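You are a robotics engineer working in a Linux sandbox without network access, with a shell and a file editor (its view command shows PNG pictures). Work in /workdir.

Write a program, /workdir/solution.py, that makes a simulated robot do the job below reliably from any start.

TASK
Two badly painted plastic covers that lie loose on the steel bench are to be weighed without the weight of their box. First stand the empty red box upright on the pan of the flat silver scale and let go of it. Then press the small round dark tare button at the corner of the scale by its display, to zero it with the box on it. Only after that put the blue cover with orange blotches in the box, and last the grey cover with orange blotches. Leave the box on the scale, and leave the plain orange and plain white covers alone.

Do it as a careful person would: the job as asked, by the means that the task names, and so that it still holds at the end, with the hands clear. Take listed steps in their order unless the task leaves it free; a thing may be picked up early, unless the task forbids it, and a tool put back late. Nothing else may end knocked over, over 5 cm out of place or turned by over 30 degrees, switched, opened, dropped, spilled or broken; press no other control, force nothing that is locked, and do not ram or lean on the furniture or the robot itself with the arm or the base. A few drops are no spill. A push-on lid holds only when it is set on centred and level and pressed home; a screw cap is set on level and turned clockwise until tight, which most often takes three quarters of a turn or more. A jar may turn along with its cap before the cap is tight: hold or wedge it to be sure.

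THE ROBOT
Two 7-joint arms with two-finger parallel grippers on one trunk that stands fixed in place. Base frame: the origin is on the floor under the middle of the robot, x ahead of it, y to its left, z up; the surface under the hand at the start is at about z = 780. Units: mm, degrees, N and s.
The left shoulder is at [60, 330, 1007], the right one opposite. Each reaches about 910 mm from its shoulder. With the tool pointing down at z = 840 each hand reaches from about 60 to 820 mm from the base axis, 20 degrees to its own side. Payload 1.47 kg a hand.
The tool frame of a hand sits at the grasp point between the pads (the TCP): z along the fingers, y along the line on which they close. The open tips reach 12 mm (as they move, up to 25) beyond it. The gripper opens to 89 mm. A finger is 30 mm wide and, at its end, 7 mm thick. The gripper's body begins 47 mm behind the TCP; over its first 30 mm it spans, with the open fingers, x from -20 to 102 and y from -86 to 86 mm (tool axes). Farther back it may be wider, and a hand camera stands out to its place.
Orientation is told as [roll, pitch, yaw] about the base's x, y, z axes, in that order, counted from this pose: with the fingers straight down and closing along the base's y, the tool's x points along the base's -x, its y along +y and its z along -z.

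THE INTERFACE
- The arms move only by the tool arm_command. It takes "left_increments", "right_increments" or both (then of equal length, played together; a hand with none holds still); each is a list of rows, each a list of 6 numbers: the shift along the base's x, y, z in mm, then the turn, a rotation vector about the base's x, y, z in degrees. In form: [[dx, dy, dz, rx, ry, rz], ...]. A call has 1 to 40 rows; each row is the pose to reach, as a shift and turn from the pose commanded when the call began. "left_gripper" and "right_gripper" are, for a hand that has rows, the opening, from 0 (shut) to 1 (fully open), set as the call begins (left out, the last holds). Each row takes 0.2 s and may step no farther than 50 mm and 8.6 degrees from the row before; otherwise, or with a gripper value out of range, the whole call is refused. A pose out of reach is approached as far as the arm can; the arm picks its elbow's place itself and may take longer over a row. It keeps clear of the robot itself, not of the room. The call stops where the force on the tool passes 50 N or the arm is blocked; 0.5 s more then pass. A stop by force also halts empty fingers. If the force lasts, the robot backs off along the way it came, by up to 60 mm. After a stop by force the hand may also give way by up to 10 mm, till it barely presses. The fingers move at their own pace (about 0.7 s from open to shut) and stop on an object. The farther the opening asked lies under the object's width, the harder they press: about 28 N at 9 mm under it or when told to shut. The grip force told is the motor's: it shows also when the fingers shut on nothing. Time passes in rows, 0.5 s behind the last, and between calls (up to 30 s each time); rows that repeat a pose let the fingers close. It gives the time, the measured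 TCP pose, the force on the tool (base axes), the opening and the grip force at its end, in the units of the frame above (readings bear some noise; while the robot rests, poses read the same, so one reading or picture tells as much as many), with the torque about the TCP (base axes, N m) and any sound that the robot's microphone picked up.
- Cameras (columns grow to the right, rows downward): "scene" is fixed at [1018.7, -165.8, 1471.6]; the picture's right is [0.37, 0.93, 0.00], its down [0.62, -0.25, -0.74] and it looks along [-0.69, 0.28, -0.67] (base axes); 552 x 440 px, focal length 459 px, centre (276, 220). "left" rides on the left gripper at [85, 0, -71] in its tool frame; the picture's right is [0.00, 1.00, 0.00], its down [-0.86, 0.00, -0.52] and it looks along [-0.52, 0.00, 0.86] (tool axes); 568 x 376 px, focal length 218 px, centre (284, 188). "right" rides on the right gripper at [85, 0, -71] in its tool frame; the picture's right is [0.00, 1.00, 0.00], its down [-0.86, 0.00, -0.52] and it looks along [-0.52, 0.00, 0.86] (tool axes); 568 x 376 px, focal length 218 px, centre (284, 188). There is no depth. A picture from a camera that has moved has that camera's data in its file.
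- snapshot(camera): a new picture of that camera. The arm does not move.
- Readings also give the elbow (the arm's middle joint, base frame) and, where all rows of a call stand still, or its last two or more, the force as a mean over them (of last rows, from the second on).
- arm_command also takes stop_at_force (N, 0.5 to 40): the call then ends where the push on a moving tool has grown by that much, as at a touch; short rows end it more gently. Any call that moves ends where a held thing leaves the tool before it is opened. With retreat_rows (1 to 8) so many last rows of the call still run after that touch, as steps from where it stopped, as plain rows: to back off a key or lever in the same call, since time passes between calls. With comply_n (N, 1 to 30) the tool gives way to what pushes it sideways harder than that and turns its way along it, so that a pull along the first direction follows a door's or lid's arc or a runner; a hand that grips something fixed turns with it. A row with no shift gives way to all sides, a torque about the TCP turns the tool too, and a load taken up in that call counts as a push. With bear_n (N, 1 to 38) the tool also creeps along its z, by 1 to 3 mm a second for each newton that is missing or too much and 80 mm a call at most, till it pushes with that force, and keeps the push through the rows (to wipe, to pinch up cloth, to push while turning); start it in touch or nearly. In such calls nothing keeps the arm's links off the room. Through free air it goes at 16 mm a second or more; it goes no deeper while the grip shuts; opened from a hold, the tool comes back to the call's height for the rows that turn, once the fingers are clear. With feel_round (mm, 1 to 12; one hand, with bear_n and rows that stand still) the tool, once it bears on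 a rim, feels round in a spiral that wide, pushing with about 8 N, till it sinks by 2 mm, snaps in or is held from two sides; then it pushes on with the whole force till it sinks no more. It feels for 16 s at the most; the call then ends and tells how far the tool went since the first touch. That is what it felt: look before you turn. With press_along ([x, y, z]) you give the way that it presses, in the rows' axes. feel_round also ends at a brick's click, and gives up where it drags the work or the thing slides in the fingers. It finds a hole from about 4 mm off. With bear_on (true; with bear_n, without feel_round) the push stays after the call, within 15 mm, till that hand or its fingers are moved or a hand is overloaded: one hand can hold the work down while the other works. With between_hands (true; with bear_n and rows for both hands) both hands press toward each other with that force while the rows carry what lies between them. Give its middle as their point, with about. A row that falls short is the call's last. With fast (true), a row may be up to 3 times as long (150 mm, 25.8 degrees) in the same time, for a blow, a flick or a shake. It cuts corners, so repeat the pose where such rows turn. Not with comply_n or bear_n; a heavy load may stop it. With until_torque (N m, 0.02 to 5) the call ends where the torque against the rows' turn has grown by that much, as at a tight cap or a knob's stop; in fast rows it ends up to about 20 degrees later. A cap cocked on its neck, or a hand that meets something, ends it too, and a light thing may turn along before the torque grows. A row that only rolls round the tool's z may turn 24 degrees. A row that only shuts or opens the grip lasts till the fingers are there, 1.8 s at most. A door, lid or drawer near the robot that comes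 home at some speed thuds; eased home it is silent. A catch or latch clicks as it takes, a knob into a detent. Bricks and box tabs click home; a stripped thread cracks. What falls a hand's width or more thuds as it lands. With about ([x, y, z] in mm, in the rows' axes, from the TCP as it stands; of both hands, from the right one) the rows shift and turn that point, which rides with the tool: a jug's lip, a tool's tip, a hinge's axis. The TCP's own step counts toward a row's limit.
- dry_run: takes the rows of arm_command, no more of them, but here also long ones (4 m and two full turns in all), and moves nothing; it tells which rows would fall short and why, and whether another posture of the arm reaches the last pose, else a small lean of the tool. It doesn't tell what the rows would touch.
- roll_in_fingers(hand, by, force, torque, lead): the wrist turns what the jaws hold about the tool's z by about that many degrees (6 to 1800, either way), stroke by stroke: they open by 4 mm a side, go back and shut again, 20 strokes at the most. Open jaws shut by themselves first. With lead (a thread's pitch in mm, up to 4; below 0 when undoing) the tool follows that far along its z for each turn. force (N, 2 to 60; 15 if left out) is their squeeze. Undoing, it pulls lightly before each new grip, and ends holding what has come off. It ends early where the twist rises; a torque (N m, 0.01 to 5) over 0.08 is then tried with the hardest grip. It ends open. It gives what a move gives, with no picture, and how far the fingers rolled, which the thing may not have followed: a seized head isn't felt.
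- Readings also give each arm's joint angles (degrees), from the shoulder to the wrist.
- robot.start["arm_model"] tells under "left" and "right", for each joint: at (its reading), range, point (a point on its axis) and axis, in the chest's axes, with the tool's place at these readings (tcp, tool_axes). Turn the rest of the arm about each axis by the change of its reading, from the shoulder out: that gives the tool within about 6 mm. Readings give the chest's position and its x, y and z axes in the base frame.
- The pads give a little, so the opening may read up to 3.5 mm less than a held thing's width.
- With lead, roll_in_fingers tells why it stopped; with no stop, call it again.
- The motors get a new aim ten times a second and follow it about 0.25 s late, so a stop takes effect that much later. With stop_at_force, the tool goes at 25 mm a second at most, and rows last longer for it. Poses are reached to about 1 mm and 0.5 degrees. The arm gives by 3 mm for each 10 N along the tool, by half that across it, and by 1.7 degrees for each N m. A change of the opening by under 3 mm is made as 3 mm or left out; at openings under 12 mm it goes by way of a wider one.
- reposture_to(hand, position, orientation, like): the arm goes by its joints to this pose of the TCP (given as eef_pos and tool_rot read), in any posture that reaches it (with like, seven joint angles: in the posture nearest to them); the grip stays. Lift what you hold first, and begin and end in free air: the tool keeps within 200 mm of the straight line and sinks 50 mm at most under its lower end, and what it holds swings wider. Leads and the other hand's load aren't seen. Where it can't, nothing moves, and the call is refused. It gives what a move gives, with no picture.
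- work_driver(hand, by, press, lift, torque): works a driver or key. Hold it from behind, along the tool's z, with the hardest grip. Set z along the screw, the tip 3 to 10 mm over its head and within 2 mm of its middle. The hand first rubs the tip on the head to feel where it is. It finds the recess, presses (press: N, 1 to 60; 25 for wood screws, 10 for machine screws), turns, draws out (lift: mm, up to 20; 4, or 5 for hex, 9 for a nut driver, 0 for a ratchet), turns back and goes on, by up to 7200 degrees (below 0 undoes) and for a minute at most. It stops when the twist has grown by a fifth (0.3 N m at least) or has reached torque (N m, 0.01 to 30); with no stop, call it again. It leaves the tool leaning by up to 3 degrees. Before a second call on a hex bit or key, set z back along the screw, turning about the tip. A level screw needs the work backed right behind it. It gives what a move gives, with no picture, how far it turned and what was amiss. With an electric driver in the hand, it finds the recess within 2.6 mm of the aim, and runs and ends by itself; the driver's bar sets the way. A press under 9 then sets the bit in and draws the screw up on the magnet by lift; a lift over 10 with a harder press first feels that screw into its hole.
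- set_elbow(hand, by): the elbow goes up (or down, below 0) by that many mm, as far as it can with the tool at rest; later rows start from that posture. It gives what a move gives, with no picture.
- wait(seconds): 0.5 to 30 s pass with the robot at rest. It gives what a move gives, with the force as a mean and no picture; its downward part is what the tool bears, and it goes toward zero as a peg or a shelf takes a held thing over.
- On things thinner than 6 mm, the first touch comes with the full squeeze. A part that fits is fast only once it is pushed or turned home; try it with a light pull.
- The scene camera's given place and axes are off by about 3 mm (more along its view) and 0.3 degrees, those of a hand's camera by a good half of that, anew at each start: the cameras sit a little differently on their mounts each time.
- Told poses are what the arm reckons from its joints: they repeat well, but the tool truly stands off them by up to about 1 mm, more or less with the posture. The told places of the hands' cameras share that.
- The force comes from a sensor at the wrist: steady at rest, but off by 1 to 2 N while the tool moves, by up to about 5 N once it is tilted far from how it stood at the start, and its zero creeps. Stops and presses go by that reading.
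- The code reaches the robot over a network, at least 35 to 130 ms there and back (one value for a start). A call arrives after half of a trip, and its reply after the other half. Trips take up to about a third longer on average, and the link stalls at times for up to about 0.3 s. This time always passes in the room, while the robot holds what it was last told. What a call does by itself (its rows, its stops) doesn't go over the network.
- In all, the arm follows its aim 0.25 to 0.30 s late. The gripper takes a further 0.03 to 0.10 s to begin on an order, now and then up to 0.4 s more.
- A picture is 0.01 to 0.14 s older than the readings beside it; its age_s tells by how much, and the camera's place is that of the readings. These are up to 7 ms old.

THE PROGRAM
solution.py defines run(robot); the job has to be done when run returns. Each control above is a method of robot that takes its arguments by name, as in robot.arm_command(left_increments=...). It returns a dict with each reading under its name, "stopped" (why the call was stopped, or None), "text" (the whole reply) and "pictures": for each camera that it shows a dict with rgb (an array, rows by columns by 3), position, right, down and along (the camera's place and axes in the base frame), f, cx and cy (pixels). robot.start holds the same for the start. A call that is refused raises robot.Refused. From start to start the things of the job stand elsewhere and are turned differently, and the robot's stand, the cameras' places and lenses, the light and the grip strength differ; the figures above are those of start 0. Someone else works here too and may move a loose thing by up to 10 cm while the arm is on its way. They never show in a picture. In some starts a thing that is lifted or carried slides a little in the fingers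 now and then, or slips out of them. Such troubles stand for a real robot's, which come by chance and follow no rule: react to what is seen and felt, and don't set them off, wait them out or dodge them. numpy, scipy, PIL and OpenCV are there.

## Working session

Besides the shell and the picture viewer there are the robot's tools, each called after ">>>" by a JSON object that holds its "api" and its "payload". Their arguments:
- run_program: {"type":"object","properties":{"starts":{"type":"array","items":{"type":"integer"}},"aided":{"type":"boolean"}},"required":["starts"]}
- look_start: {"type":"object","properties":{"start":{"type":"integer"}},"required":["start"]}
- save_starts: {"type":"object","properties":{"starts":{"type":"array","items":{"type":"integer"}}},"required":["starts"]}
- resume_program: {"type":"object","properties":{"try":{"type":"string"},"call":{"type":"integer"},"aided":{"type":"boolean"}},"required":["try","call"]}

Start 0 reads:
time_s: 0.0
left_eef_pos: [472.3, 380.1, 1075.3]
left_tool_rot: [0.0, -0.1, -0.1]
left_wrist_force: [0.0, 0.0, 0.0]
left_ft_torque: [0.0, 0.0, 0.0]
left_grip_width: 88.9
left_grip_force: 0.0
left_joint angles: [-82.0, -30.0, 58.3, 111.1, 25.3, 86.1, 150.6]
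left_elbow: [87.0, 202.1, 1273.9]
right_eef_pos: [374.5, -115.3, 1138.2]
right_tool_rot: [0.0, 0.0, 0.0]
right_wrist_force: [0.0, 0.0, 0.0]
right_ft_torque: [0.0, 0.0, 0.0]
right_grip_width: 88.9
right_grip_force: 0.2
right_joint angles: [55.6, -18.2, -16.8, 106.3, -5.2, 91.2, -140.5]
right_elbow: [48.1, -375.1, 1300.9]
chest position: [0.2, 0.1, 1006.9]
chest axes: [[1.0, -0.0002, 0.0], [0.0002, 1.0, 0.0], [0.0, 0.0, 1.0]]
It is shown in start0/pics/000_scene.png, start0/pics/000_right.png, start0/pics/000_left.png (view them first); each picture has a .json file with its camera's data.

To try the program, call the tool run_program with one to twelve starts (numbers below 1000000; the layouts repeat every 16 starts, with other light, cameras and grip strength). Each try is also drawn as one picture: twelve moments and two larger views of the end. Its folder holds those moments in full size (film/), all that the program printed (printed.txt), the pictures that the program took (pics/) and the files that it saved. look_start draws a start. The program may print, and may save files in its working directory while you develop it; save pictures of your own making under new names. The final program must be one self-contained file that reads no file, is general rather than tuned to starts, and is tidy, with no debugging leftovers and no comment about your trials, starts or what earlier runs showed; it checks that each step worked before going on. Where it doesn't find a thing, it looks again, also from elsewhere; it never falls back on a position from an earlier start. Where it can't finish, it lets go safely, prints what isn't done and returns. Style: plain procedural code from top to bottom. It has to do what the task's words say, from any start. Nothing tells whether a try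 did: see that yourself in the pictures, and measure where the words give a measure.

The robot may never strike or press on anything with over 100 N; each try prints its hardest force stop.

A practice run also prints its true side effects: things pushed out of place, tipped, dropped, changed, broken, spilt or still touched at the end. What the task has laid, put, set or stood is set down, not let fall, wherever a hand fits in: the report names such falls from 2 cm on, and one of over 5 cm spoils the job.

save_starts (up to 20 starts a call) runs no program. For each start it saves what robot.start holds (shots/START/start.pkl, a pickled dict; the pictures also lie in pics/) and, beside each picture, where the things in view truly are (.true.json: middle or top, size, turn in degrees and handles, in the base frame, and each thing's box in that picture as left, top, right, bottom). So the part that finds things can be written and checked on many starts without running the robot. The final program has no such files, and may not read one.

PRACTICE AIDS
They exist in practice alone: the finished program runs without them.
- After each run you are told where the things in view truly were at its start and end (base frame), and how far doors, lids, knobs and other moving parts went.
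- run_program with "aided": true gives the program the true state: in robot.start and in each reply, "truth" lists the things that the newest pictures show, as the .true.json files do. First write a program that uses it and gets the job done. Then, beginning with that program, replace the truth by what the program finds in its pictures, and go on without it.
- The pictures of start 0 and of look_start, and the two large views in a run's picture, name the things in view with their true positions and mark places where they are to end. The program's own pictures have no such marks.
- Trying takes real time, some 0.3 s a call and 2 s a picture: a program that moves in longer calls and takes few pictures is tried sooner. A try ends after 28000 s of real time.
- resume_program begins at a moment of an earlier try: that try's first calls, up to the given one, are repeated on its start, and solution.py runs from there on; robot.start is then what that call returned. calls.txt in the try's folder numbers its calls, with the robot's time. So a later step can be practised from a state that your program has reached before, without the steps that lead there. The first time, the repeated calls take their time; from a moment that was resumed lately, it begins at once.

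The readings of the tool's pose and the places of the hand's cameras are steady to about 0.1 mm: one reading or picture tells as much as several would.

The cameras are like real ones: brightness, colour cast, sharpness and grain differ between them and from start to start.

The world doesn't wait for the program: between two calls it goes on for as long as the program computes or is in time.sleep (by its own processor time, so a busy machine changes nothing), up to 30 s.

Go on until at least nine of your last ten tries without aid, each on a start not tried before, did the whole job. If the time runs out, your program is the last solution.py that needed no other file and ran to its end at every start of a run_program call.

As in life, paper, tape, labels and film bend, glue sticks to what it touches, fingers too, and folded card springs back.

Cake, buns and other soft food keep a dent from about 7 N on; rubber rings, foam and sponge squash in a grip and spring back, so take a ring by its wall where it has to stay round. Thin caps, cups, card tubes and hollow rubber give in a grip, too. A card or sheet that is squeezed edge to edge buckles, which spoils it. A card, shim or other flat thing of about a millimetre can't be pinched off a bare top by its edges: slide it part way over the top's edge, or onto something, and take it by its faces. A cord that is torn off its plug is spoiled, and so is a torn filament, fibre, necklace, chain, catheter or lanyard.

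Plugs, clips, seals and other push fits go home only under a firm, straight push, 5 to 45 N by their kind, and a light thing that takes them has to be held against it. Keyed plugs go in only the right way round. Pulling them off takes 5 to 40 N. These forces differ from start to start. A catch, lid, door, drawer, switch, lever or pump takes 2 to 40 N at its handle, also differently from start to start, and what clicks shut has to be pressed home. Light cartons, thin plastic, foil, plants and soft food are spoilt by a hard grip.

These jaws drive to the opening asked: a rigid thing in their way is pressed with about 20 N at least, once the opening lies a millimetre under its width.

```bash
cd /workdir; ls -laR . | head -50; cat start0/pics/*.json; nproc; python3 -V; pip list 2>/dev/null
```

```text
.:
total 16
drwxr-xr-x  4 agent agent 4096 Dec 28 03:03 .
drwxr-xr-x 22 root  root  4096 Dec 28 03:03 ..
drwxr-xr-x  2 agent agent 4096 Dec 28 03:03 pics
drwxr-xr-x  3 agent agent 4096 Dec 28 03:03 start0

./pics:
total 8
drwxr-xr-x 2 agent agent 4096 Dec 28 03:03 .
drwxr-xr-x 4 agent agent 4096 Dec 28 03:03 ..

./start0:
total 12
drwxr-xr-x 3 agent agent 4096 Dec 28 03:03 .
drwxr-xr-x 4 agent agent 4096 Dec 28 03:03 ..
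drwxr-xr-x 2 agent agent 4096 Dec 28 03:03 pics

./start0/pics:
total 1008
drwxr-xr-x 2 agent agent   4096 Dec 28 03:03 .
drwxr-xr-x 3 agent agent   4096 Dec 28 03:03 ..
-rw-r--r-- 1 agent agent    192 Jan  1  1970 000_left.json
-rw-r--r-- 1 agent agent 307477 Jan  1  1970 000_left.png
-rw-r--r-- 1 agent agent    194 Jan  1  1970 000_right.json
-rw-r--r-- 1 agent agent 301500 Jan  1  1970 000_right.png
-rw-r--r-- 1 agent agent    197 Jan  1  1970 000_scene.json
-rw-r--r-- 1 agent agent 394557 Jan  1  1970 000_scene.png
{"position": [387.4, 380.8, 1145.8], "right": [-0.0004, 1.0, 0.0012], "down": [0.8547, -0.0003, 0.519], "along": [0.519, 0.0012, -0.8547], "f": 217.9, "cx": 284.0, "cy": 188.0, "age_s": 0.049}{"position": [289.1, -115.9, 1209.6], "right": [-0.0007, 1.0, 0.0003], "down": [0.8554, 0.0005, 0.5179], "along": [0.5179, 0.0007, -0.8554], "f": 217.9, "cx": 284.0, "cy": 188.0, "age_s": 0.044}{"position": [1018.7, -165.8, 1471.6], "right": [0.3711, 0.9286, 0.0], "down": [0.6201, -0.2478, -0.7444], "along": [-0.6912, 0.2762, -0.6678], "f": 459.1, "cx": 276.0, "cy": 220.0, "age_s": 0.045}2
Python 3.13.15
```

View /workdir/start0/pics/000_scene.png

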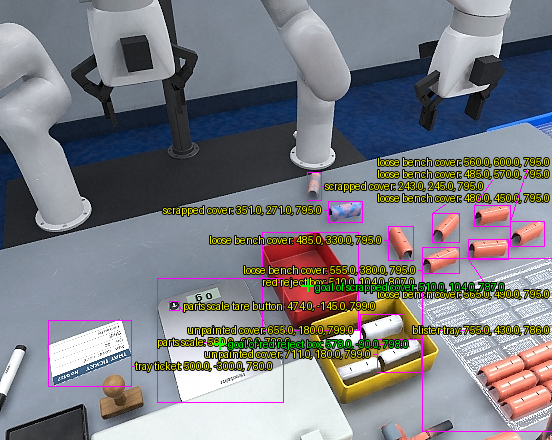

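View /workdir/start0/pics/000_right.png

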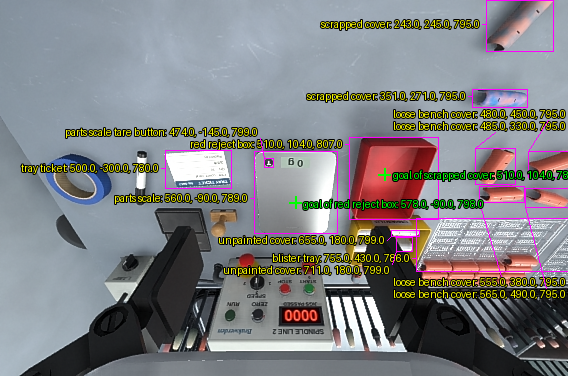

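View /workdir/start0/pics/000_left.png

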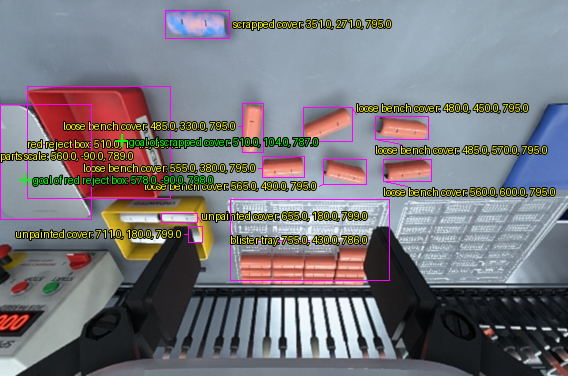

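>>> {"api": "save_starts", "payload": {"starts": [0,1,2,3,4,5,6,7,8,9,10,11,12,13,14,15]}}

```text
shots/0: start.pkl, pics/000_scene.true.json, pics/000_right.true.json, pics/000_left.true.json
shots/1: start.pkl, pics/000_scene.true.json, pics/000_right.true.json, pics/000_left.true.json
shots/2: start.pkl, pics/000_scene.true.json, pics/000_right.true.json, pics/000_left.true.json
shots/3: start.pkl, pics/000_scene.true.json, pics/000_right.true.json, pics/000_left.true.json
shots/4: start.pkl, pics/000_scene.true.json, pics/000_right.true.json, pics/000_left.true.json
shots/5: start.pkl, pics/000_scene.true.json, pics/000_right.true.json, pics/000_left.true.json
shots/6: start.pkl, pics/000_scene.true.json, pics/000_right.true.json, pics/000_left.true.json
shots/7: start.pkl, pics/000_scene.true.json, pics/000_right.true.json, pics/000_left.true.json
shots/8: start.pkl, pics/000_scene.true.json, pics/000_right.true.json, pics/000_left.true.json
shots/9: start.pkl, pics/000_scene.true.json, pics/000_right.true.json, pics/000_left.true.json
shots/10: start.pkl, pics/000_scene.true.json, pics/000_right.true.json, pics/000_left.true.json
shots/11: start.pkl, pics/000_scene.true.json, pics/000_right.true.json, pics/000_left.true.json
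shots/12: start.pkl, pics/000_scene.true.json, pics/000_right.true.json, pics/000_left.true.json
shots/13: start.pkl, pics/000_scene.true.json, pics/000_right.true.json, pics/000_left.true.json
shots/14: start.pkl, pics/000_scene.true.json, pics/000_right.true.json, pics/000_left.true.json
shots/15: start.pkl, pics/000_scene.true.json, pics/000_right.true.json, pics/000_left.true.json
```

```bash
cd /workdir; ls shots/0 shots/0/pics; cat shots/0/pics/000_scene.true.json; echo; python3 -c "
import pickle
d=pickle.load(open('shots/0/start.pkl','rb'))
for k,v in d.items():
    if k=='pictures':
        for c,p in v.items(): print(c,{a:(b.shape if a=='rgb' else b) for a,b in p.items()})
    else: print(k,repr(v))
"; python3 -c "import cv2,scipy,numpy,PIL;print(cv2.__version__,scipy.__version__,numpy.__version__,PIL.__version__)"
```

```text
shots/0:
pics
start.pkl

shots/0/pics:
000_left.json
000_left.png
000_left.true.json
000_right.json
000_right.png
000_right.true.json
000_scene.json
000_scene.png
000_scene.true.json
{"time_s": 0.0, "things": [{"name": "red reject box", "centre": [510.0, 104.0, 807.0], "size": [170.0, 125.0, 55.0], "yaw": 180.0, "tilt": 0, "foot_top_z": [780.0, 835.0], "box": [262, 232, 358, 330]}, {"name": "parts scale pan", "top": [578.0, -90.0, 798.0], "size": [146.0, 140.0], "yaw": -90.0}, {"name": "parts scale tare button", "centre": [474.0, -145.0, 799.0], "handles": [[474.0, -145.0, 801.0]], "moves": "slides", "axis": [0.0, 0.0, -1.0], "now": -0.0, "shut_open": [0.0, 2.0], "box": [169, 301, 179, 310]}, {"name": "scrapped cover", "centre": [351.0, 271.0, 795.0], "size": [72.0, 25.0, 31.0], "yaw": 87.0, "tilt": 0, "foot_top_z": [780.0, 811.0], "box": [328, 201, 362, 222]}, {"name": "scrapped cover", "centre": [243.0, 245.0, 795.0], "size": [72.0, 25.0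, 31.0], "yaw": 149.0, "tilt": 0, "foot_top_z": [780.0, 811.0], "box": [307, 172, 321, 200]}, {"name": "loose bench cover", "centre": [485.0, 330.0, 795.0], "size": [72.0, 25.0, 31.0], "yaw": -10.0, "tilt": 0, "foot_top_z": [780.0, 811.0], "box": [388, 226, 413, 260]}, {"name": "loose bench cover", "centre": [480.0, 450.0, 795.0], "size": [72.0, 25.0, 31.0], "yaw": -65.0, "tilt": 0, "foot_top_z": [780.0, 811.0], "box": [432, 213, 459, 242]}, {"name": "loose bench cover", "centre": [555.0, 380.0, 795.0], "size": [72.0, 25.0, 31.0], "yaw": -85.0, "tilt": 0, "foot_top_z": [780.0, 811.0], "box": [422, 247, 459, 273]}, {"name": "loose bench cover", "centre": [565.0, 490.0, 795.0], "size": [72.0, 25.0, 31.0], "yaw": -104.0, "tilt": 0, "foot_top_z": [780.0, 811.0], "box": [468, 239, 508, 259]}, {"name": "loose bench cover", "centre": [485.0, 570.0, 795.0], "size": [72.0, 25.0, 31.0], "yaw": -96.0, "tilt": 0, "foot_top_z": [780.0, 811.0], "box": [474, 205, 510, 226]}, {"name": "loose bench cover", "centre": [560.0, 600.0, 795.0], "size": [72.0, 25.0, 31.0], "yaw": -82.0, "tilt": 0, "foot_top_z": [780.0, 811.0], "box": [510, 221, 544, 246]}, {"name": "unpainted cover", "centre": [655.0, 180.0, 799.0], "size": [72.0, 25.0, 31.0], "yaw": -92.0, "tilt": 0, "foot_top_z": [784.0, 815.0], "box": [360, 314, 403, 344]}, {"name": "parts scale", "centre": [560.0, -90.0, 789.0], "size": [170.0, 220.0, 18.0], "yaw": -90.0, "tilt": 0, "foot_top_z": [780.0, 798.0], "box": [157, 278, 283, 402]}, {"name": "blister tray", "centre": [755.0, 430.0, 786.0], "size": [323.0, 259.0, 13.0], "yaw": -91.0, "tilt": 0, "foot_top_z": [780.0, 793.0], "box": [422, 258, 552, 431]}, {"name": "unpainted cover", "centre": [711.0, 180.0, 799.0], "size": [72.0, 25.0, 31.0], "yaw": -87.0, "tilt": 0, "foot_top_z": [784.0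, 815.0], "box": [377, 339, 421, 372]}, {"name": "tray ticket", "centre": [500.0, -300.0, 780.0], "size": [125.0, 83.0, 0.0], "yaw": -86.0, "tilt": 0, "foot_top_z": [780.0, 780.0], "box": [48, 320, 131, 386]}]}
stopped None
text 'time_s: 0.0\nleft_eef_pos: [472.3, 380.1, 1075.3]\nleft_tool_rot: [0.0, -0.1, -0.1]\nleft_wrist_force: [0.0, 0.0, 0.0]\nleft_ft_torque: [0.0, 0.0, 0.0]\nleft_grip_width: 88.9\nleft_grip_force: 0.0\nleft_joint angles: [-82.0, -30.0, 58.3, 111.1, 25.3, 86.1, 150.6]\nleft_elbow: [87.0, 202.1, 1273.9]\nright_eef_pos: [374.5, -115.3, 1138.2]\nright_tool_rot: [0.0, 0.0, 0.0]\nright_wrist_force: [0.0, 0.0, 0.0]\nright_ft_torque: [0.0, 0.0, 0.0]\nright_grip_width: 88.9\nright_grip_force: 0.2\nright_joint angles: [55.6, -18.2, -16.8, 106.3, -5.2, 91.2, -140.5]\nright_elbow: [48.1, -375.1, 1300.9]\nchest position: [0.2, 0.1, 1006.9]\nchest axes: [[1.0, -0.0002, 0.0], [0.0002, 1.0, 0.0], [0.0, 0.0, 1.0]]'
time_s 0.0
left_eef_pos [472.3, 380.1, 1075.3]
left_tool_rot [0.0, -0.1, -0.1]
left_wrist_force [0.0, 0.0, 0.0]
left_ft_torque [0.0, 0.0, 0.0]
left_grip_width 88.9
left_grip_force 0.0
left_joint angles [-82.0, -30.0, 58.3, 111.1, 25.3, 86.1, 150.6]
left_elbow [87.0, 202.1, 1273.9]
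right_eef_pos [374.5, -115.3, 1138.2]
right_tool_rot [0.0, 0.0, 0.0]
right_wrist_force [0.0, 0.0, 0.0]
right_ft_torque [0.0, 0.0, 0.0]
right_grip_width 88.9
right_grip_force 0.2
right_joint angles [55.6, -18.2, -16.8, 106.3, -5.2, 91.2, -140.5]
right_elbow [48.1, -375.1, 1300.9]
chest position [0.2, 0.1, 1006.9]
chest axes [[1.0, -0.0002, 0.0], [0.0002, 1.0, 0.0], [0.0, 0.0, 1.0]]
scene {'position': array([1018.7, -165.8, 1471.6]), 'right': array([0.3711, 0.9286, 0.    ]), 'down': array([ 0.6201, -0.2478, -0.7444]), 'along': array([-0.6912,  0.2762, -0.6678]), 'f': 459.1, 'cx': 276.0, 'cy': 220.0, 'age_s': 0.045, 'rgb': (440, 552, 3)}
right {'position': array([ 289.1, -115.9, 1209.6]), 'right': array([-7.e-04,  1.e+00,  3.e-04]), 'down': array([8.554e-01, 5.000e-04, 5.179e-01]), 'along': array([ 5.179e-01,  7.000e-04, -8.554e-01]), 'f': 217.9, 'cx': 284.0, 'cy': 188.0, 'age_s': 0.044, 'rgb': (376, 568, 3)}
left {'position': array([ 387.4,  380.8, 1145.8]), 'right': array([-4.0e-04,  1.0e+00,  1.2e-03]), 'down': array([ 8.547e-01, -3.000e-04,  5.190e-01]), 'along': array([ 0.519 ,  0.0012, -0.8547]), 'f': 217.9, 'cx': 284.0, 'cy': 188.0, 'age_s': 0.049, 'rgb': (376, 568, 3)}
arm_model {'left': {'at': [-82.04, -30.05, 58.3, 111.07, 25.28, 86.14, 150.64], 'range': [[-175.0, 175.0], [-116.0, 118.0], [-175.0, 175.0], [-3.0, 181.0], [-175.0, 175.0], [-95.0, 178.0], [-175.0, 175.0]], 'point': [[60.0, 330.0, 0.0], [60.0, 330.0, 0.0], [39.7, 184.7, 253.6], [87.2, 202.2, 267.4], [405.4, 342.9, 314.9], [405.4, 342.9, 314.9], [471.8, 380.2, 218.0]], 'axis': [[0.0, 0.0, -1.0], [-0.9904, 0.1385, 0.0], [0.0694, 0.4959, -0.8656], [-0.4183, 0.8022, 0.426], [-0.87, -0.4886, 0.0656], [-0.4896, 0.8719, -0.0001], [-0.0015, -0.0008, 1.0]], 'slides': [False, False, False, False, False, False,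 False], 'tcp': [472.1, 380.3, 68.2], 'tool_axes': [[-1.0, 0.0008, -0.0015], [0.0008, 1.0, 0.0008], [0.0015, 0.0008, -1.0]]}, 'right': {'at': [55.55, -18.15, -16.82, 106.26, -5.2, 91.16, -140.55], 'range': [[-175.0, 175.0], [-116.0, 118.0], [-175.0, 175.0], [-3.0, 181.0], [-175.0, 175.0], [-95.0, 178.0], [-175.0, 175.0]], 'point': [[60.0, -330.0, 0.0], [60.0, -330.0, 0.0], [8.4, -405.3, 278.4], [47.9, -374.5, 294.1], [315.6, -163.4, 378.2], [315.6, -163.4, 378.2], [374.4, -115.2, 281.2]], 'axis': [[0.0, 0.0, 1.0], [-0.8246, 0.5657, 0.0], [-0.1762, -0.2569, 0.9502], [-0.6339, 0.7682, 0.0901], [0.7723, 0.6349, 0.0203], [-0.635, 0.7725, -0.0004], [0.0004, -0.0003, -1.0]], 'slides': [False, False, False, False, False, False, False], 'tcp': [374.4, -115.2, 131.4], 'tool_axes': [[-1.0, 0.0006, -0.0004], [0.0006, 1.0, -0.0003], [0.0004, -0.0003, -1.0]]}}
4.12.0 1.16.1 2.3.5 12.3.0
```

```bash
cd /workdir; mkdir -p dev view; cat > dev/tab.py <<'E'
import pickle,json,sys
for s in map(int,sys.argv[1:]):
    d=pickle.load(open(f'shots/{s}/start.pkl','rb'))
    print('==',s,d['left_eef_pos'],d['left_tool_rot'],d['right_eef_pos'],d['right_tool_rot'],d['chest position'],d['pictures']['scene']['position'],d['pictures']['scene']['f'],d['pictures']['left']['f'],d['pictures']['right']['f'])
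    seen={}
    for c in ('scene','left','right'):
        for t in json.load(open(f'shots/{s}/pics/000_{c}.true.json'))['things']:
            k=(t['name'],tuple(t.get('centre',t.get('top'))))
            seen.setdefault(k,[t,''])[1]+=c[0]
    for k,(t,c) in sorted(seen.items()):
        if 'loose' in k[0] or 'unpainted' in k[0]: continue
        print('   ',k,t.get('size'),t.get('yaw'),t.get('tilt'),t.get('foot_top_z'),c)
    print('    loose',[(k[1][:2]) for k in seen if 'loose' in k[0]], 'white',[(k[1][:2]) for k in seen if 'unp' in k[0]])
E
python3 dev/tab.py $(seq 0 15)
python3 -c "
from PIL import Image
for c in ('scene','left','right'):
  for h in (0,1):
    ims=[Image.open(f'shots/{s}/pics/000_{c}.png') for s in range(8*h,8*h+8)]
    w,hh=ims[0].size
    M=Image.new('RGB',(w*3,hh*3))
    for i,m in enumerate(ims): M.paste(m,(i%3*w,i//3*hh))
    M.save(f'view/{c}{h}.png')
"
```

```text
== 0 [472.3, 380.1, 1075.3] [0.0, -0.1, -0.1] [374.5, -115.3, 1138.2] [0.0, 0.0, 0.0] [0.2, 0.1, 1006.9] [1018.7 -165.8 1471.6] 459.1 217.9 217.9
    ('blister tray', (755.0, 430.0, 786.0)) [323.0, 259.0, 13.0] -91.0 0 [780.0, 793.0] slr
    ('parts scale', (560.0, -90.0, 789.0)) [170.0, 220.0, 18.0] -90.0 0 [780.0, 798.0] slr
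    ('parts scale pan', (578.0, -90.0, 798.0)) [146.0, 140.0] -90.0 None None slr
    ('parts scale tare button', (474.0, -145.0, 799.0)) None None None None slr
    ('red reject box', (510.0, 104.0, 807.0)) [170.0, 125.0, 55.0] 180.0 0 [780.0, 835.0] slr
    ('scrapped cover', (243.0, 245.0, 795.0)) [72.0, 25.0, 31.0] 149.0 0 [780.0, 811.0] slr
    ('scrapped cover', (351.0, 271.0, 795.0)) [72.0, 25.0, 31.0] 87.0 0 [780.0, 811.0] slr
    ('tray ticket', (500.0, -300.0, 780.0)) [125.0, 83.0, 0.0] -86.0 0 [780.0, 780.0] slr
    loose [(485.0, 330.0), (480.0, 450.0), (555.0, 380.0), (565.0, 490.0), (485.0, 570.0), (560.0, 600.0)] white [(655.0, 180.0), (711.0, 180.0)]
== 1 [357.4, 160.0, 1145.3] [0.2, 0.0, 0.1] [411.2, -212.5, 1094.2] [0.0, 0.0, 0.0] [0.0, 0.0, 1006.9] [ 669.3  583.  1578.6] 604.4 217.9 217.9
    ('marker pen', (570.0, -480.0, 789.0)) [135.0, 20.0, 18.0] -20.0 0 [780.0, 798.0] slr
    ('parts scale', (610.0, -140.0, 789.0)) [170.0, 220.0, 18.0] -90.0 0 [780.0, 798.0] slr
    ('parts scale pan', (628.0, -140.0, 798.0)) [146.0, 140.0] -90.0 None None slr
    ('parts scale tare button', (524.0, -195.0, 799.0)) None None None None slr
    ('red reject box', (558.0, 53.0, 807.0)) [170.0, 125.0, 55.0] 178.0 0 [780.0, 835.0] slr
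    ('rubber stamp', (670.0, -310.0, 819.0)) [62.0, 32.0, 78.0] -90.0 0 [780.0, 858.0] slr
    ('scrapped cover', (292.0, 24.0, 795.0)) [72.0, 25.0, 31.0] 84.0 0 [780.0, 811.0] slr
    ('scrapped cover', (477.0, 222.0, 795.0)) [72.0, 25.0, 31.0] 169.0 0 [780.0, 811.0] slr
    ('tray ticket', (550.0, -350.0, 780.0)) [125.0, 83.0, 0.0] -86.0 0 [780.0, 780.0] slr
    ('zero button', (809.0, -219.0, 952.0)) None None None None slr
    loose [(535.0, 280.0)] white []
== 2 [349.3, 177.1, 1105.9] [0.0, 0.1, 0.1] [361.2, -151.7, 1114.7] [0.0, 0.0, 0.0] [0.1, 0.0, 1006.9] [ 917.8  -27.4 1663.6] 445.7 217.9 217.9
    ('parts scale', (660.0, -90.0, 789.0)) [170.0, 220.0, 18.0] -90.0 0 [780.0, 798.0] slr
    ('parts scale pan', (678.0, -90.0, 798.0)) [146.0, 140.0] -90.0 None None slr
    ('parts scale tare button', (574.0, -145.0, 799.0)) None None None None slr
    ('red reject box', (529.0, 114.0, 807.0)) [170.0, 125.0, 55.0] 32.0 0 [780.0, 835.0] slr
    ('scrapped cover', (356.0, 30.0, 795.0)) [72.0, 25.0, 31.0] 37.0 0 [780.0, 811.0] slr
    ('scrapped cover', (666.0, 147.0, 795.0)) [72.0, 25.0, 31.0] 90.0 0 [780.0, 811.0] slr
    ('tray ticket', (600.0, -300.0, 780.0)) [125.0, 83.0, 0.0] -86.0 0 [780.0, 780.0] slr
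    loose [(585.0, 330.0)] white []
== 3 [350.9, 174.4, 1115.4] [0.0, 0.0, 0.1] [462.0, -164.1, 1059.8] [0.0, 0.0, 0.0] [-0.1, -0.1, 1006.9] [1097.1   26.4 1463.8] 595.1 217.9 217.9
    ('emergency stop', (789.0, -259.0, 828.0)) None None None None slr
    ('main switch', (805.0, -99.0, 829.0)) None None None None slr
    ('parts scale', (610.0, -140.0, 789.0)) [170.0, 220.0, 18.0] -90.0 0 [780.0, 798.0] slr
    ('parts scale pan', (628.0, -140.0, 798.0)) [146.0, 140.0] -90.0 None None slr
    ('parts scale tare button', (524.0, -195.0, 799.0)) None None None None slr
    ('red reject box', (532.0, 52.0, 807.0)) [170.0, 125.0, 55.0] -157.0 0 [780.0, 835.0] slr
    ('rubber stamp', (670.0, -310.0, 819.0)) [62.0, 32.0, 78.0] -90.0 0 [780.0, 858.0] slr
    ('scrapped cover', (301.0, 152.0, 795.0)) [72.0, 25.0, 31.0] -115.0 0 [780.0, 811.0] slr
    ('scrapped cover', (492.0, 206.0, 795.0)) [72.0, 25.0, 31.0] -66.0 0 [780.0, 811.0] slr
    ('speed dial', (805.0, -229.0, 873.0)) None None None None slr
    ('start button', (810.0, -104.0, 891.0)) None None None None slr
    ('stop button', (810.0, -161.0, 891.0)) None None None None slr
    ('tray ticket', (550.0, -350.0, 780.0)) [125.0, 83.0, 0.0] -86.0 0 [780.0, 780.0] slr
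    ('zero button', (810.0, -219.0, 952.0)) None None None None slr
    loose [(535.0, 280.0)] white [(707.0, 50.0)]
== 4 [371.4, 124.9, 1105.7] [0.0, 0.0, 0.0] [391.0, -248.1, 1072.0] [0.1, 0.0, -0.1] [0.0, -0.0, 1007.0] [1050.2 -260.3 1534.2] 430.4 217.9 217.9
    ('parts scale', (660.0, -190.0, 789.0)) [170.0, 220.0, 18.0] -90.0 0 [780.0, 798.0] slr
    ('parts scale pan', (678.0, -190.0, 798.0)) [146.0, 140.0] -90.0 None None slr
    ('parts scale tare button', (574.0, -245.0, 799.0)) None None None None slr
    ('red reject box', (612.0, 3.0, 807.0)) [170.0, 125.0, 55.0] 92.0 0 [780.0, 835.0] slr
    ('rubber stamp', (720.0, -360.0, 819.0)) [62.0, 32.0, 78.0] -90.0 0 [780.0, 858.0] slr
    ('scrapped cover', (305.0, 50.0, 795.0)) [72.0, 25.0, 31.0] -133.0 0 [780.0, 811.0] slr
    ('scrapped cover', (547.0, 135.0, 795.0)) [72.0, 25.0, 31.0] 145.0 0 [780.0, 811.0] slr
    ('tray ticket', (600.0, -400.0, 780.0)) [125.0, 83.0, 0.0] -86.0 0 [780.0, 780.0] slr
    loose [(585.0, 230.0), (580.0, 350.0), (655.0, 280.0)] white []
== 5 [329.8, 210.6, 1139.8] [0.0, 0.1, -0.3] [439.0, -146.8, 1048.1] [0.0, 0.0, 0.0] [0.0, -0.0, 1007.0] [1020.2  387.6 1485.1] 561.7 217.9 217.9
    ('emergency stop', (789.0, -259.0, 828.0)) None None None None slr
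    ('main switch', (805.0, -99.0, 829.0)) None None None None slr
    ('parts scale', (610.0, -140.0, 789.0)) [170.0, 220.0, 18.0] -90.0 0 [780.0, 798.0] slr
    ('parts scale pan', (628.0, -140.0, 798.0)) [146.0, 140.0] -90.0 None None slr
    ('parts scale tare button', (524.0, -195.0, 799.0)) None None None None slr
    ('red reject box', (573.0, 128.0, 807.0)) [170.0, 125.0, 55.0] 85.0 0 [780.0, 835.0] slr
    ('rubber stamp', (670.0, -310.0, 819.0)) [62.0, 32.0, 78.0] -90.0 0 [780.0, 858.0] slr
    ('scrapped cover', (281.0, 109.0, 795.0)) [72.0, 25.0, 31.0] -50.0 0 [780.0, 811.0] slr
    ('scrapped cover', (355.0, 286.0, 795.0)) [72.0, 25.0, 31.0] 11.0 0 [780.0, 811.0] slr
    ('speed dial', (805.0, -229.0, 873.0)) None None None None slr
    ('start button', (810.0, -104.0, 891.0)) None None None None slr
    ('stop button', (810.0, -161.0, 891.0)) None None None None slr
    ('tray ticket', (550.0, -350.0, 780.0)) [125.0, 83.0, 0.0] -86.0 0 [780.0, 780.0] slr
    loose [(535.0, 280.0), (530.0, 400.0)] white [(707.0, 50.0)]
== 6 [405.3, 224.1, 1093.1] [-0.1, -0.1, 0.0] [370.2, -127.6, 1072.6] [0.0, 0.0, 0.0] [0.1, -0.2, 1007.0] [ 801.2  509.  1630.2] 549.6 217.9 217.9
    ('parts scale', (660.0, -140.0, 789.0)) [170.0, 220.0, 18.0] -90.0 0 [780.0, 798.0] slr
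    ('parts scale pan', (678.0, -140.0, 798.0)) [146.0, 140.0] -90.0 None None slr
    ('parts scale tare button', (574.0, -195.0, 799.0)) None None None None slr
    ('red reject box', (643.0, 66.0, 807.0)) [170.0, 125.0, 55.0] 92.0 0 [780.0, 835.0] slr
    ('scrapped cover', (361.0, 228.0, 795.0)) [72.0, 25.0, 31.0] 165.0 0 [780.0, 811.0] slr
    ('scrapped cover', (483.0, 279.0, 795.0)) [72.0, 25.0, 31.0] 36.0 0 [780.0, 811.0] slr
    ('tray ticket', (600.0, -350.0, 780.0)) [125.0, 83.0, 0.0] -86.0 0 [780.0, 780.0] slr
    loose [(585.0, 280.0), (580.0, 400.0), (655.0, 330.0), (665.0, 440.0)] white []
== 7 [435.0, 157.7, 1057.2] [0.0, 0.0, -0.1] [363.9, -144.2, 1155.8] [0.0, 0.0, 0.0] [-0.2, -0.1, 1006.9] [ 942.6  574.1 1459.6] 535.7 217.9 217.9
    ('parts scale pan', (678.0, -190.0, 798.0)) [146.0, 140.0] -90.0 None None slr
    ('parts scale tare button', (574.0, -245.0, 799.0)) None None None None slr
    ('red reject box', (596.0, 26.0, 807.0)) [170.0, 125.0, 55.0] -122.0 0 [780.0, 835.0] slr
    ('scrapped cover', (322.0, 164.0, 795.0)) [72.0, 25.0, 31.0] 132.0 0 [780.0, 811.0] slr
    ('scrapped cover', (419.0, 237.0, 795.0)) [72.0, 25.0, 31.0] -111.0 0 [780.0, 811.0] slr
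    loose [(585.0, 230.0), (580.0, 350.0), (655.0, 280.0), (665.0, 390.0), (585.0, 470.0)] white [(755.0, 80.0), (757.0, 0.0)]
== 8 [414.9, 204.9, 1066.3] [0.0, 0.0, 0.0] [377.1, -105.3, 1081.1] [0.0, 0.0, 0.0] [0.1, 0.0, 1006.9] [ 8.8910e+02 -4.0000e-01  1.6361e+03] 467.1 217.9 217.9
    ('parts scale', (560.0, -140.0, 789.0)) [170.0, 220.0, 18.0] -90.0 0 [780.0, 798.0] slr
    ('parts scale pan', (578.0, -140.0, 798.0)) [146.0, 140.0] -90.0 None None slr
    ('parts scale tare button', (474.0, -195.0, 799.0)) None None None None slr
    ('red reject box', (409.0, 43.0, 807.0)) [170.0, 125.0, 55.0] 176.0 0 [780.0, 835.0] slr
    ('scrapped cover', (251.0, 175.0, 795.0)) [72.0, 25.0, 31.0] 154.0 0 [780.0, 811.0] slr
    ('scrapped cover', (456.0, 218.0, 795.0)) [72.0, 25.0, 31.0] -161.0 0 [780.0, 811.0] slr
    ('tray ticket', (500.0, -350.0, 780.0)) [125.0, 83.0, 0.0] -86.0 0 [780.0, 780.0] slr
    ('yellow blanks box', (685.0, 90.0, 807.0)) [170.0, 125.0, 55.0] -90.0 0 [780.0, 835.0] slr
    loose [(485.0, 280.0), (555.0, 330.0), (480.0, 400.0), (565.0, 440.0), (485.0, 520.0)] white [(655.0, 130.0), (657.0, 50.0), (711.0, 130.0)]
== 9 [324.4, 218.8, 1153.3] [0.0, 0.0, -0.3] [386.0, -64.6, 1144.9] [0.0, 0.0, 0.0] [-0.1, -0.0, 1007.0] [1056.9   96.3 1533.7] 516.1 217.9 217.9
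    ('parts scale', (610.0, -90.0, 789.0)) [170.0, 220.0, 18.0] -90.0 0 [780.0, 798.0] slr
    ('parts scale pan', (628.0, -90.0, 798.0)) [146.0, 140.0] -90.0 None None slr
    ('parts scale tare button', (524.0, -145.0, 799.0)) None None None None slr
    ('red reject box', (435.0, 124.0, 807.0)) [170.0, 125.0, 55.0] 26.0 0 [780.0, 835.0] slr
    ('scrapped cover', (292.0, 263.0, 795.0)) [72.0, 25.0, 31.0] 154.0 0 [780.0, 811.0] slr
    ('scrapped cover', (417.0, 286.0, 795.0)) [72.0, 25.0, 31.0] -52.0 0 [780.0, 811.0] slr
    loose [(535.0, 330.0)] white []
== 10 [372.4, 121.9, 1117.9] [-0.1, 0.1, 0.1] [419.0, -196.4, 1086.4] [-0.1, 0.0, -0.1] [0.1, 0.0, 1007.1] [1011.4 -449.5 1893. ] 588.3 217.9 217.9
    ('parts scale', (560.0, -190.0, 789.0)) [170.0, 220.0, 18.0] -90.0 0 [780.0, 798.0] slr
    ('parts scale pan', (578.0, -190.0, 798.0)) [146.0, 140.0] -90.0 None None slr
    ('parts scale tare button', (474.0, -245.0, 799.0)) None None None None slr
    ('red reject box', (434.0, 43.0, 807.0)) [170.0, 125.0, 55.0] 24.0 0 [780.0, 835.0] slr
    ('rubber stamp', (620.0, -360.0, 819.0)) [62.0, 32.0, 78.0] -90.0 0 [780.0, 858.0] slr
    ('scrapped cover', (274.0, 111.0, 795.0)) [72.0, 25.0, 31.0] -32.0 0 [780.0, 811.0] slr
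    ('scrapped cover', (394.0, 190.0, 795.0)) [72.0, 25.0, 31.0] -174.0 0 [780.0, 811.0] slr
    ('speed dial', (755.0, -279.0, 873.0)) None None None None slr
    ('start button', (760.0, -154.0, 891.0)) None None None None slr
    ('stop button', (759.0, -211.0, 891.0)) None None None None slr
    ('tray ticket', (500.0, -400.0, 780.0)) [125.0, 83.0, 0.0] -86.0 0 [780.0, 780.0] slr
    ('zero button', (759.0, -269.0, 952.0)) None None None None slr
    loose [(485.0, 230.0), (555.0, 280.0), (480.0, 350.0)] white [(657.0, 0.0)]
== 11 [380.4, 263.4, 1102.9] [0.0, 0.0, -0.1] [381.3, -89.6, 1080.4] [0.0, 0.0, 0.0] [0.0, 0.1, 1007.0] [1067.7  -25.4 1447.4] 587.4 217.9 217.9
    ('parts scale', (560.0, -140.0, 789.0)) [170.0, 220.0, 18.0] -90.0 0 [780.0, 798.0] slr
    ('parts scale pan', (578.0, -140.0, 798.0)) [146.0, 140.0] -90.0 None None slr
    ('parts scale tare button', (474.0, -195.0, 799.0)) None None None None slr
    ('red reject box', (489.0, 119.0, 807.0)) [170.0, 125.0, 55.0] 169.0 0 [780.0, 835.0] slr
    ('rubber stamp', (620.0, -310.0, 819.0)) [62.0, 32.0, 78.0] -90.0 0 [780.0, 858.0] slr
    ('scrapped cover', (248.0, 151.0, 795.0)) [72.0, 25.0, 31.0] 135.0 0 [780.0, 811.0] slr
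    ('scrapped cover', (418.0, 250.0, 795.0)) [72.0, 25.0, 31.0] -95.0 0 [780.0, 811.0] slr
    ('start button', (760.0, -104.0, 891.0)) None None None None slr
    ('tray ticket', (500.0, -350.0, 780.0)) [125.0, 83.0, 0.0] -86.0 0 [780.0, 780.0] slr
    ('zero button', (760.0, -219.0, 952.0)) None None None None slr
    loose [(485.0, 280.0), (480.0, 400.0), (555.0, 330.0), (565.0, 440.0), (485.0, 520.0)] white [(657.0, 50.0)]
== 12 [398.5, 234.7, 1066.5] [0.0, -0.1, -0.1] [377.7, -103.2, 1062.5] [0.0, 0.0, 0.0] [0.0, -0.0, 1007.2] [1017.4  -74.7 1567. ] 450.4 217.9 217.9
    ('parts scale', (610.0, -140.0, 789.0)) [170.0, 220.0, 18.0] -90.0 0 [780.0, 798.0] slr
    ('parts scale pan', (628.0, -140.0, 798.0)) [146.0, 140.0] -90.0 None None slr
    ('parts scale tare button', (524.0, -195.0, 799.0)) None None None None slr
    ('red reject box', (500.0, 70.0, 807.0)) [170.0, 125.0, 55.0] -90.0 0 [780.0, 835.0] slr
    ('rubber stamp', (670.0, -310.0, 819.0)) [62.0, 32.0, 78.0] -90.0 0 [780.0, 858.0] slr
    ('scrapped cover', (258.0, 109.0, 795.0)) [72.0, 25.0, 31.0] 68.0 0 [780.0, 811.0] slr
    ('scrapped cover', (460.0, 239.0, 795.0)) [72.0, 25.0, 31.0] 83.0 0 [780.0, 811.0] slr
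    ('tray ticket', (550.0, -350.0, 780.0)) [125.0, 83.0, 0.0] -86.0 0 [780.0, 780.0] slr
    loose [(535.0, 280.0), (530.0, 400.0), (605.0, 330.0), (615.0, 440.0), (535.0, 520.0)] white [(705.0, 130.0), (707.0, 50.0)]
== 13 [345.6, 184.6, 1130.8] [0.0, -0.1, 0.0] [371.0, -126.9, 1115.1] [0.0, 0.0, -0.2] [-0.2, -0.1, 1006.9] [ 995.3 -204.5 1514.5] 441.4 217.9 217.9
    ('parts scale', (610.0, -90.0, 789.0)) [170.0, 220.0, 18.0] -90.0 0 [780.0, 798.0] slr
    ('parts scale pan', (628.0, -90.0, 798.0)) [146.0, 140.0] -90.0 None None slr
    ('parts scale tare button', (524.0, -145.0, 799.0)) None None None None slr
    ('red reject box', (534.0, 139.0, 807.0)) [170.0, 125.0, 55.0] -21.0 0 [780.0, 835.0] slr
    ('rubber stamp', (670.0, -260.0, 819.0)) [62.0, 32.0, 78.0] -90.0 0 [780.0, 858.0] slr
    ('scrapped cover', (269.0, 98.0, 795.0)) [72.0, 25.0, 31.0] 39.0 0 [780.0, 811.0] slr
    ('scrapped cover', (356.0, 126.0, 795.0)) [72.0, 25.0, 31.0] -41.0 0 [780.0, 811.0] slr
    ('tray ticket', (550.0, -300.0, 780.0)) [125.0, 83.0, 0.0] -86.0 0 [780.0, 780.0] slr
    loose [(535.0, 330.0)] white []
== 14 [339.7, 194.0, 1132.1] [-0.3, 0.0, -0.2] [361.7, -150.1, 1089.6] [0.0, 0.0, 0.0] [0.0, 0.2, 1007.0] [ 812.4 -248.1 1641.9] 439.6 217.9 217.9
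    ('parts scale', (560.0, -140.0, 789.0)) [170.0, 220.0, 18.0] -90.0 0 [780.0, 798.0] slr
    ('parts scale pan', (578.0, -140.0, 798.0)) [146.0, 140.0] -90.0 None None slr
    ('parts scale tare button', (474.0, -195.0, 799.0)) None None None None slr
    ('red reject box', (521.0, 155.0, 807.0)) [170.0, 125.0, 55.0] 81.0 0 [780.0, 835.0] slr
    ('rubber stamp', (620.0, -310.0, 819.0)) [62.0, 32.0, 78.0] -90.0 0 [780.0, 858.0] slr
    ('scrapped cover', (305.0, 88.0, 795.0)) [72.0, 25.0, 31.0] -132.0 0 [780.0, 811.0] slr
    ('scrapped cover', (402.0, 224.0, 795.0)) [72.0, 25.0, 31.0] 105.0 0 [780.0, 811.0] slr
    ('start button', (760.0, -104.0, 891.0)) None None None None slr
    ('stop button', (760.0, -161.0, 891.0)) None None None None slr
    ('tray ticket', (500.0, -350.0, 780.0)) [125.0, 83.0, 0.0] -86.0 0 [780.0, 780.0] slr
    ('zero button', (759.0, -219.0, 952.0)) None None None None slr
    loose [(485.0, 280.0), (480.0, 400.0), (555.0, 330.0)] white []
== 15 [359.7, 153.9, 1141.5] [-0.1, 0.0, 0.0] [362.3, -148.5, 1151.1] [0.0, 0.0, 0.0] [-0.1, -0.1, 1006.9] [1085.5  132.1 1395. ] 604.4 217.9 217.9
    ('parts scale', (560.0, -190.0, 789.0)) [170.0, 220.0, 18.0] -90.0 0 [780.0, 798.0] slr
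    ('parts scale pan', (578.0, -190.0, 798.0)) [146.0, 140.0] -90.0 None None slr
    ('parts scale tare button', (474.0, -245.0, 799.0)) None None None None slr
    ('red reject box', (505.0, -6.0, 807.0)) [170.0, 125.0, 55.0] 10.0 0 [780.0, 835.0] slr
    ('scrapped cover', (258.0, 50.0, 795.0)) [72.0, 25.0, 31.0] 103.0 0 [780.0, 811.0] slr
    ('scrapped cover', (363.0, 166.0, 795.0)) [72.0, 25.0, 31.0] 134.0 0 [780.0, 811.0] slr
    loose [(485.0, 230.0), (480.0, 350.0), (555.0, 280.0)] white []
```

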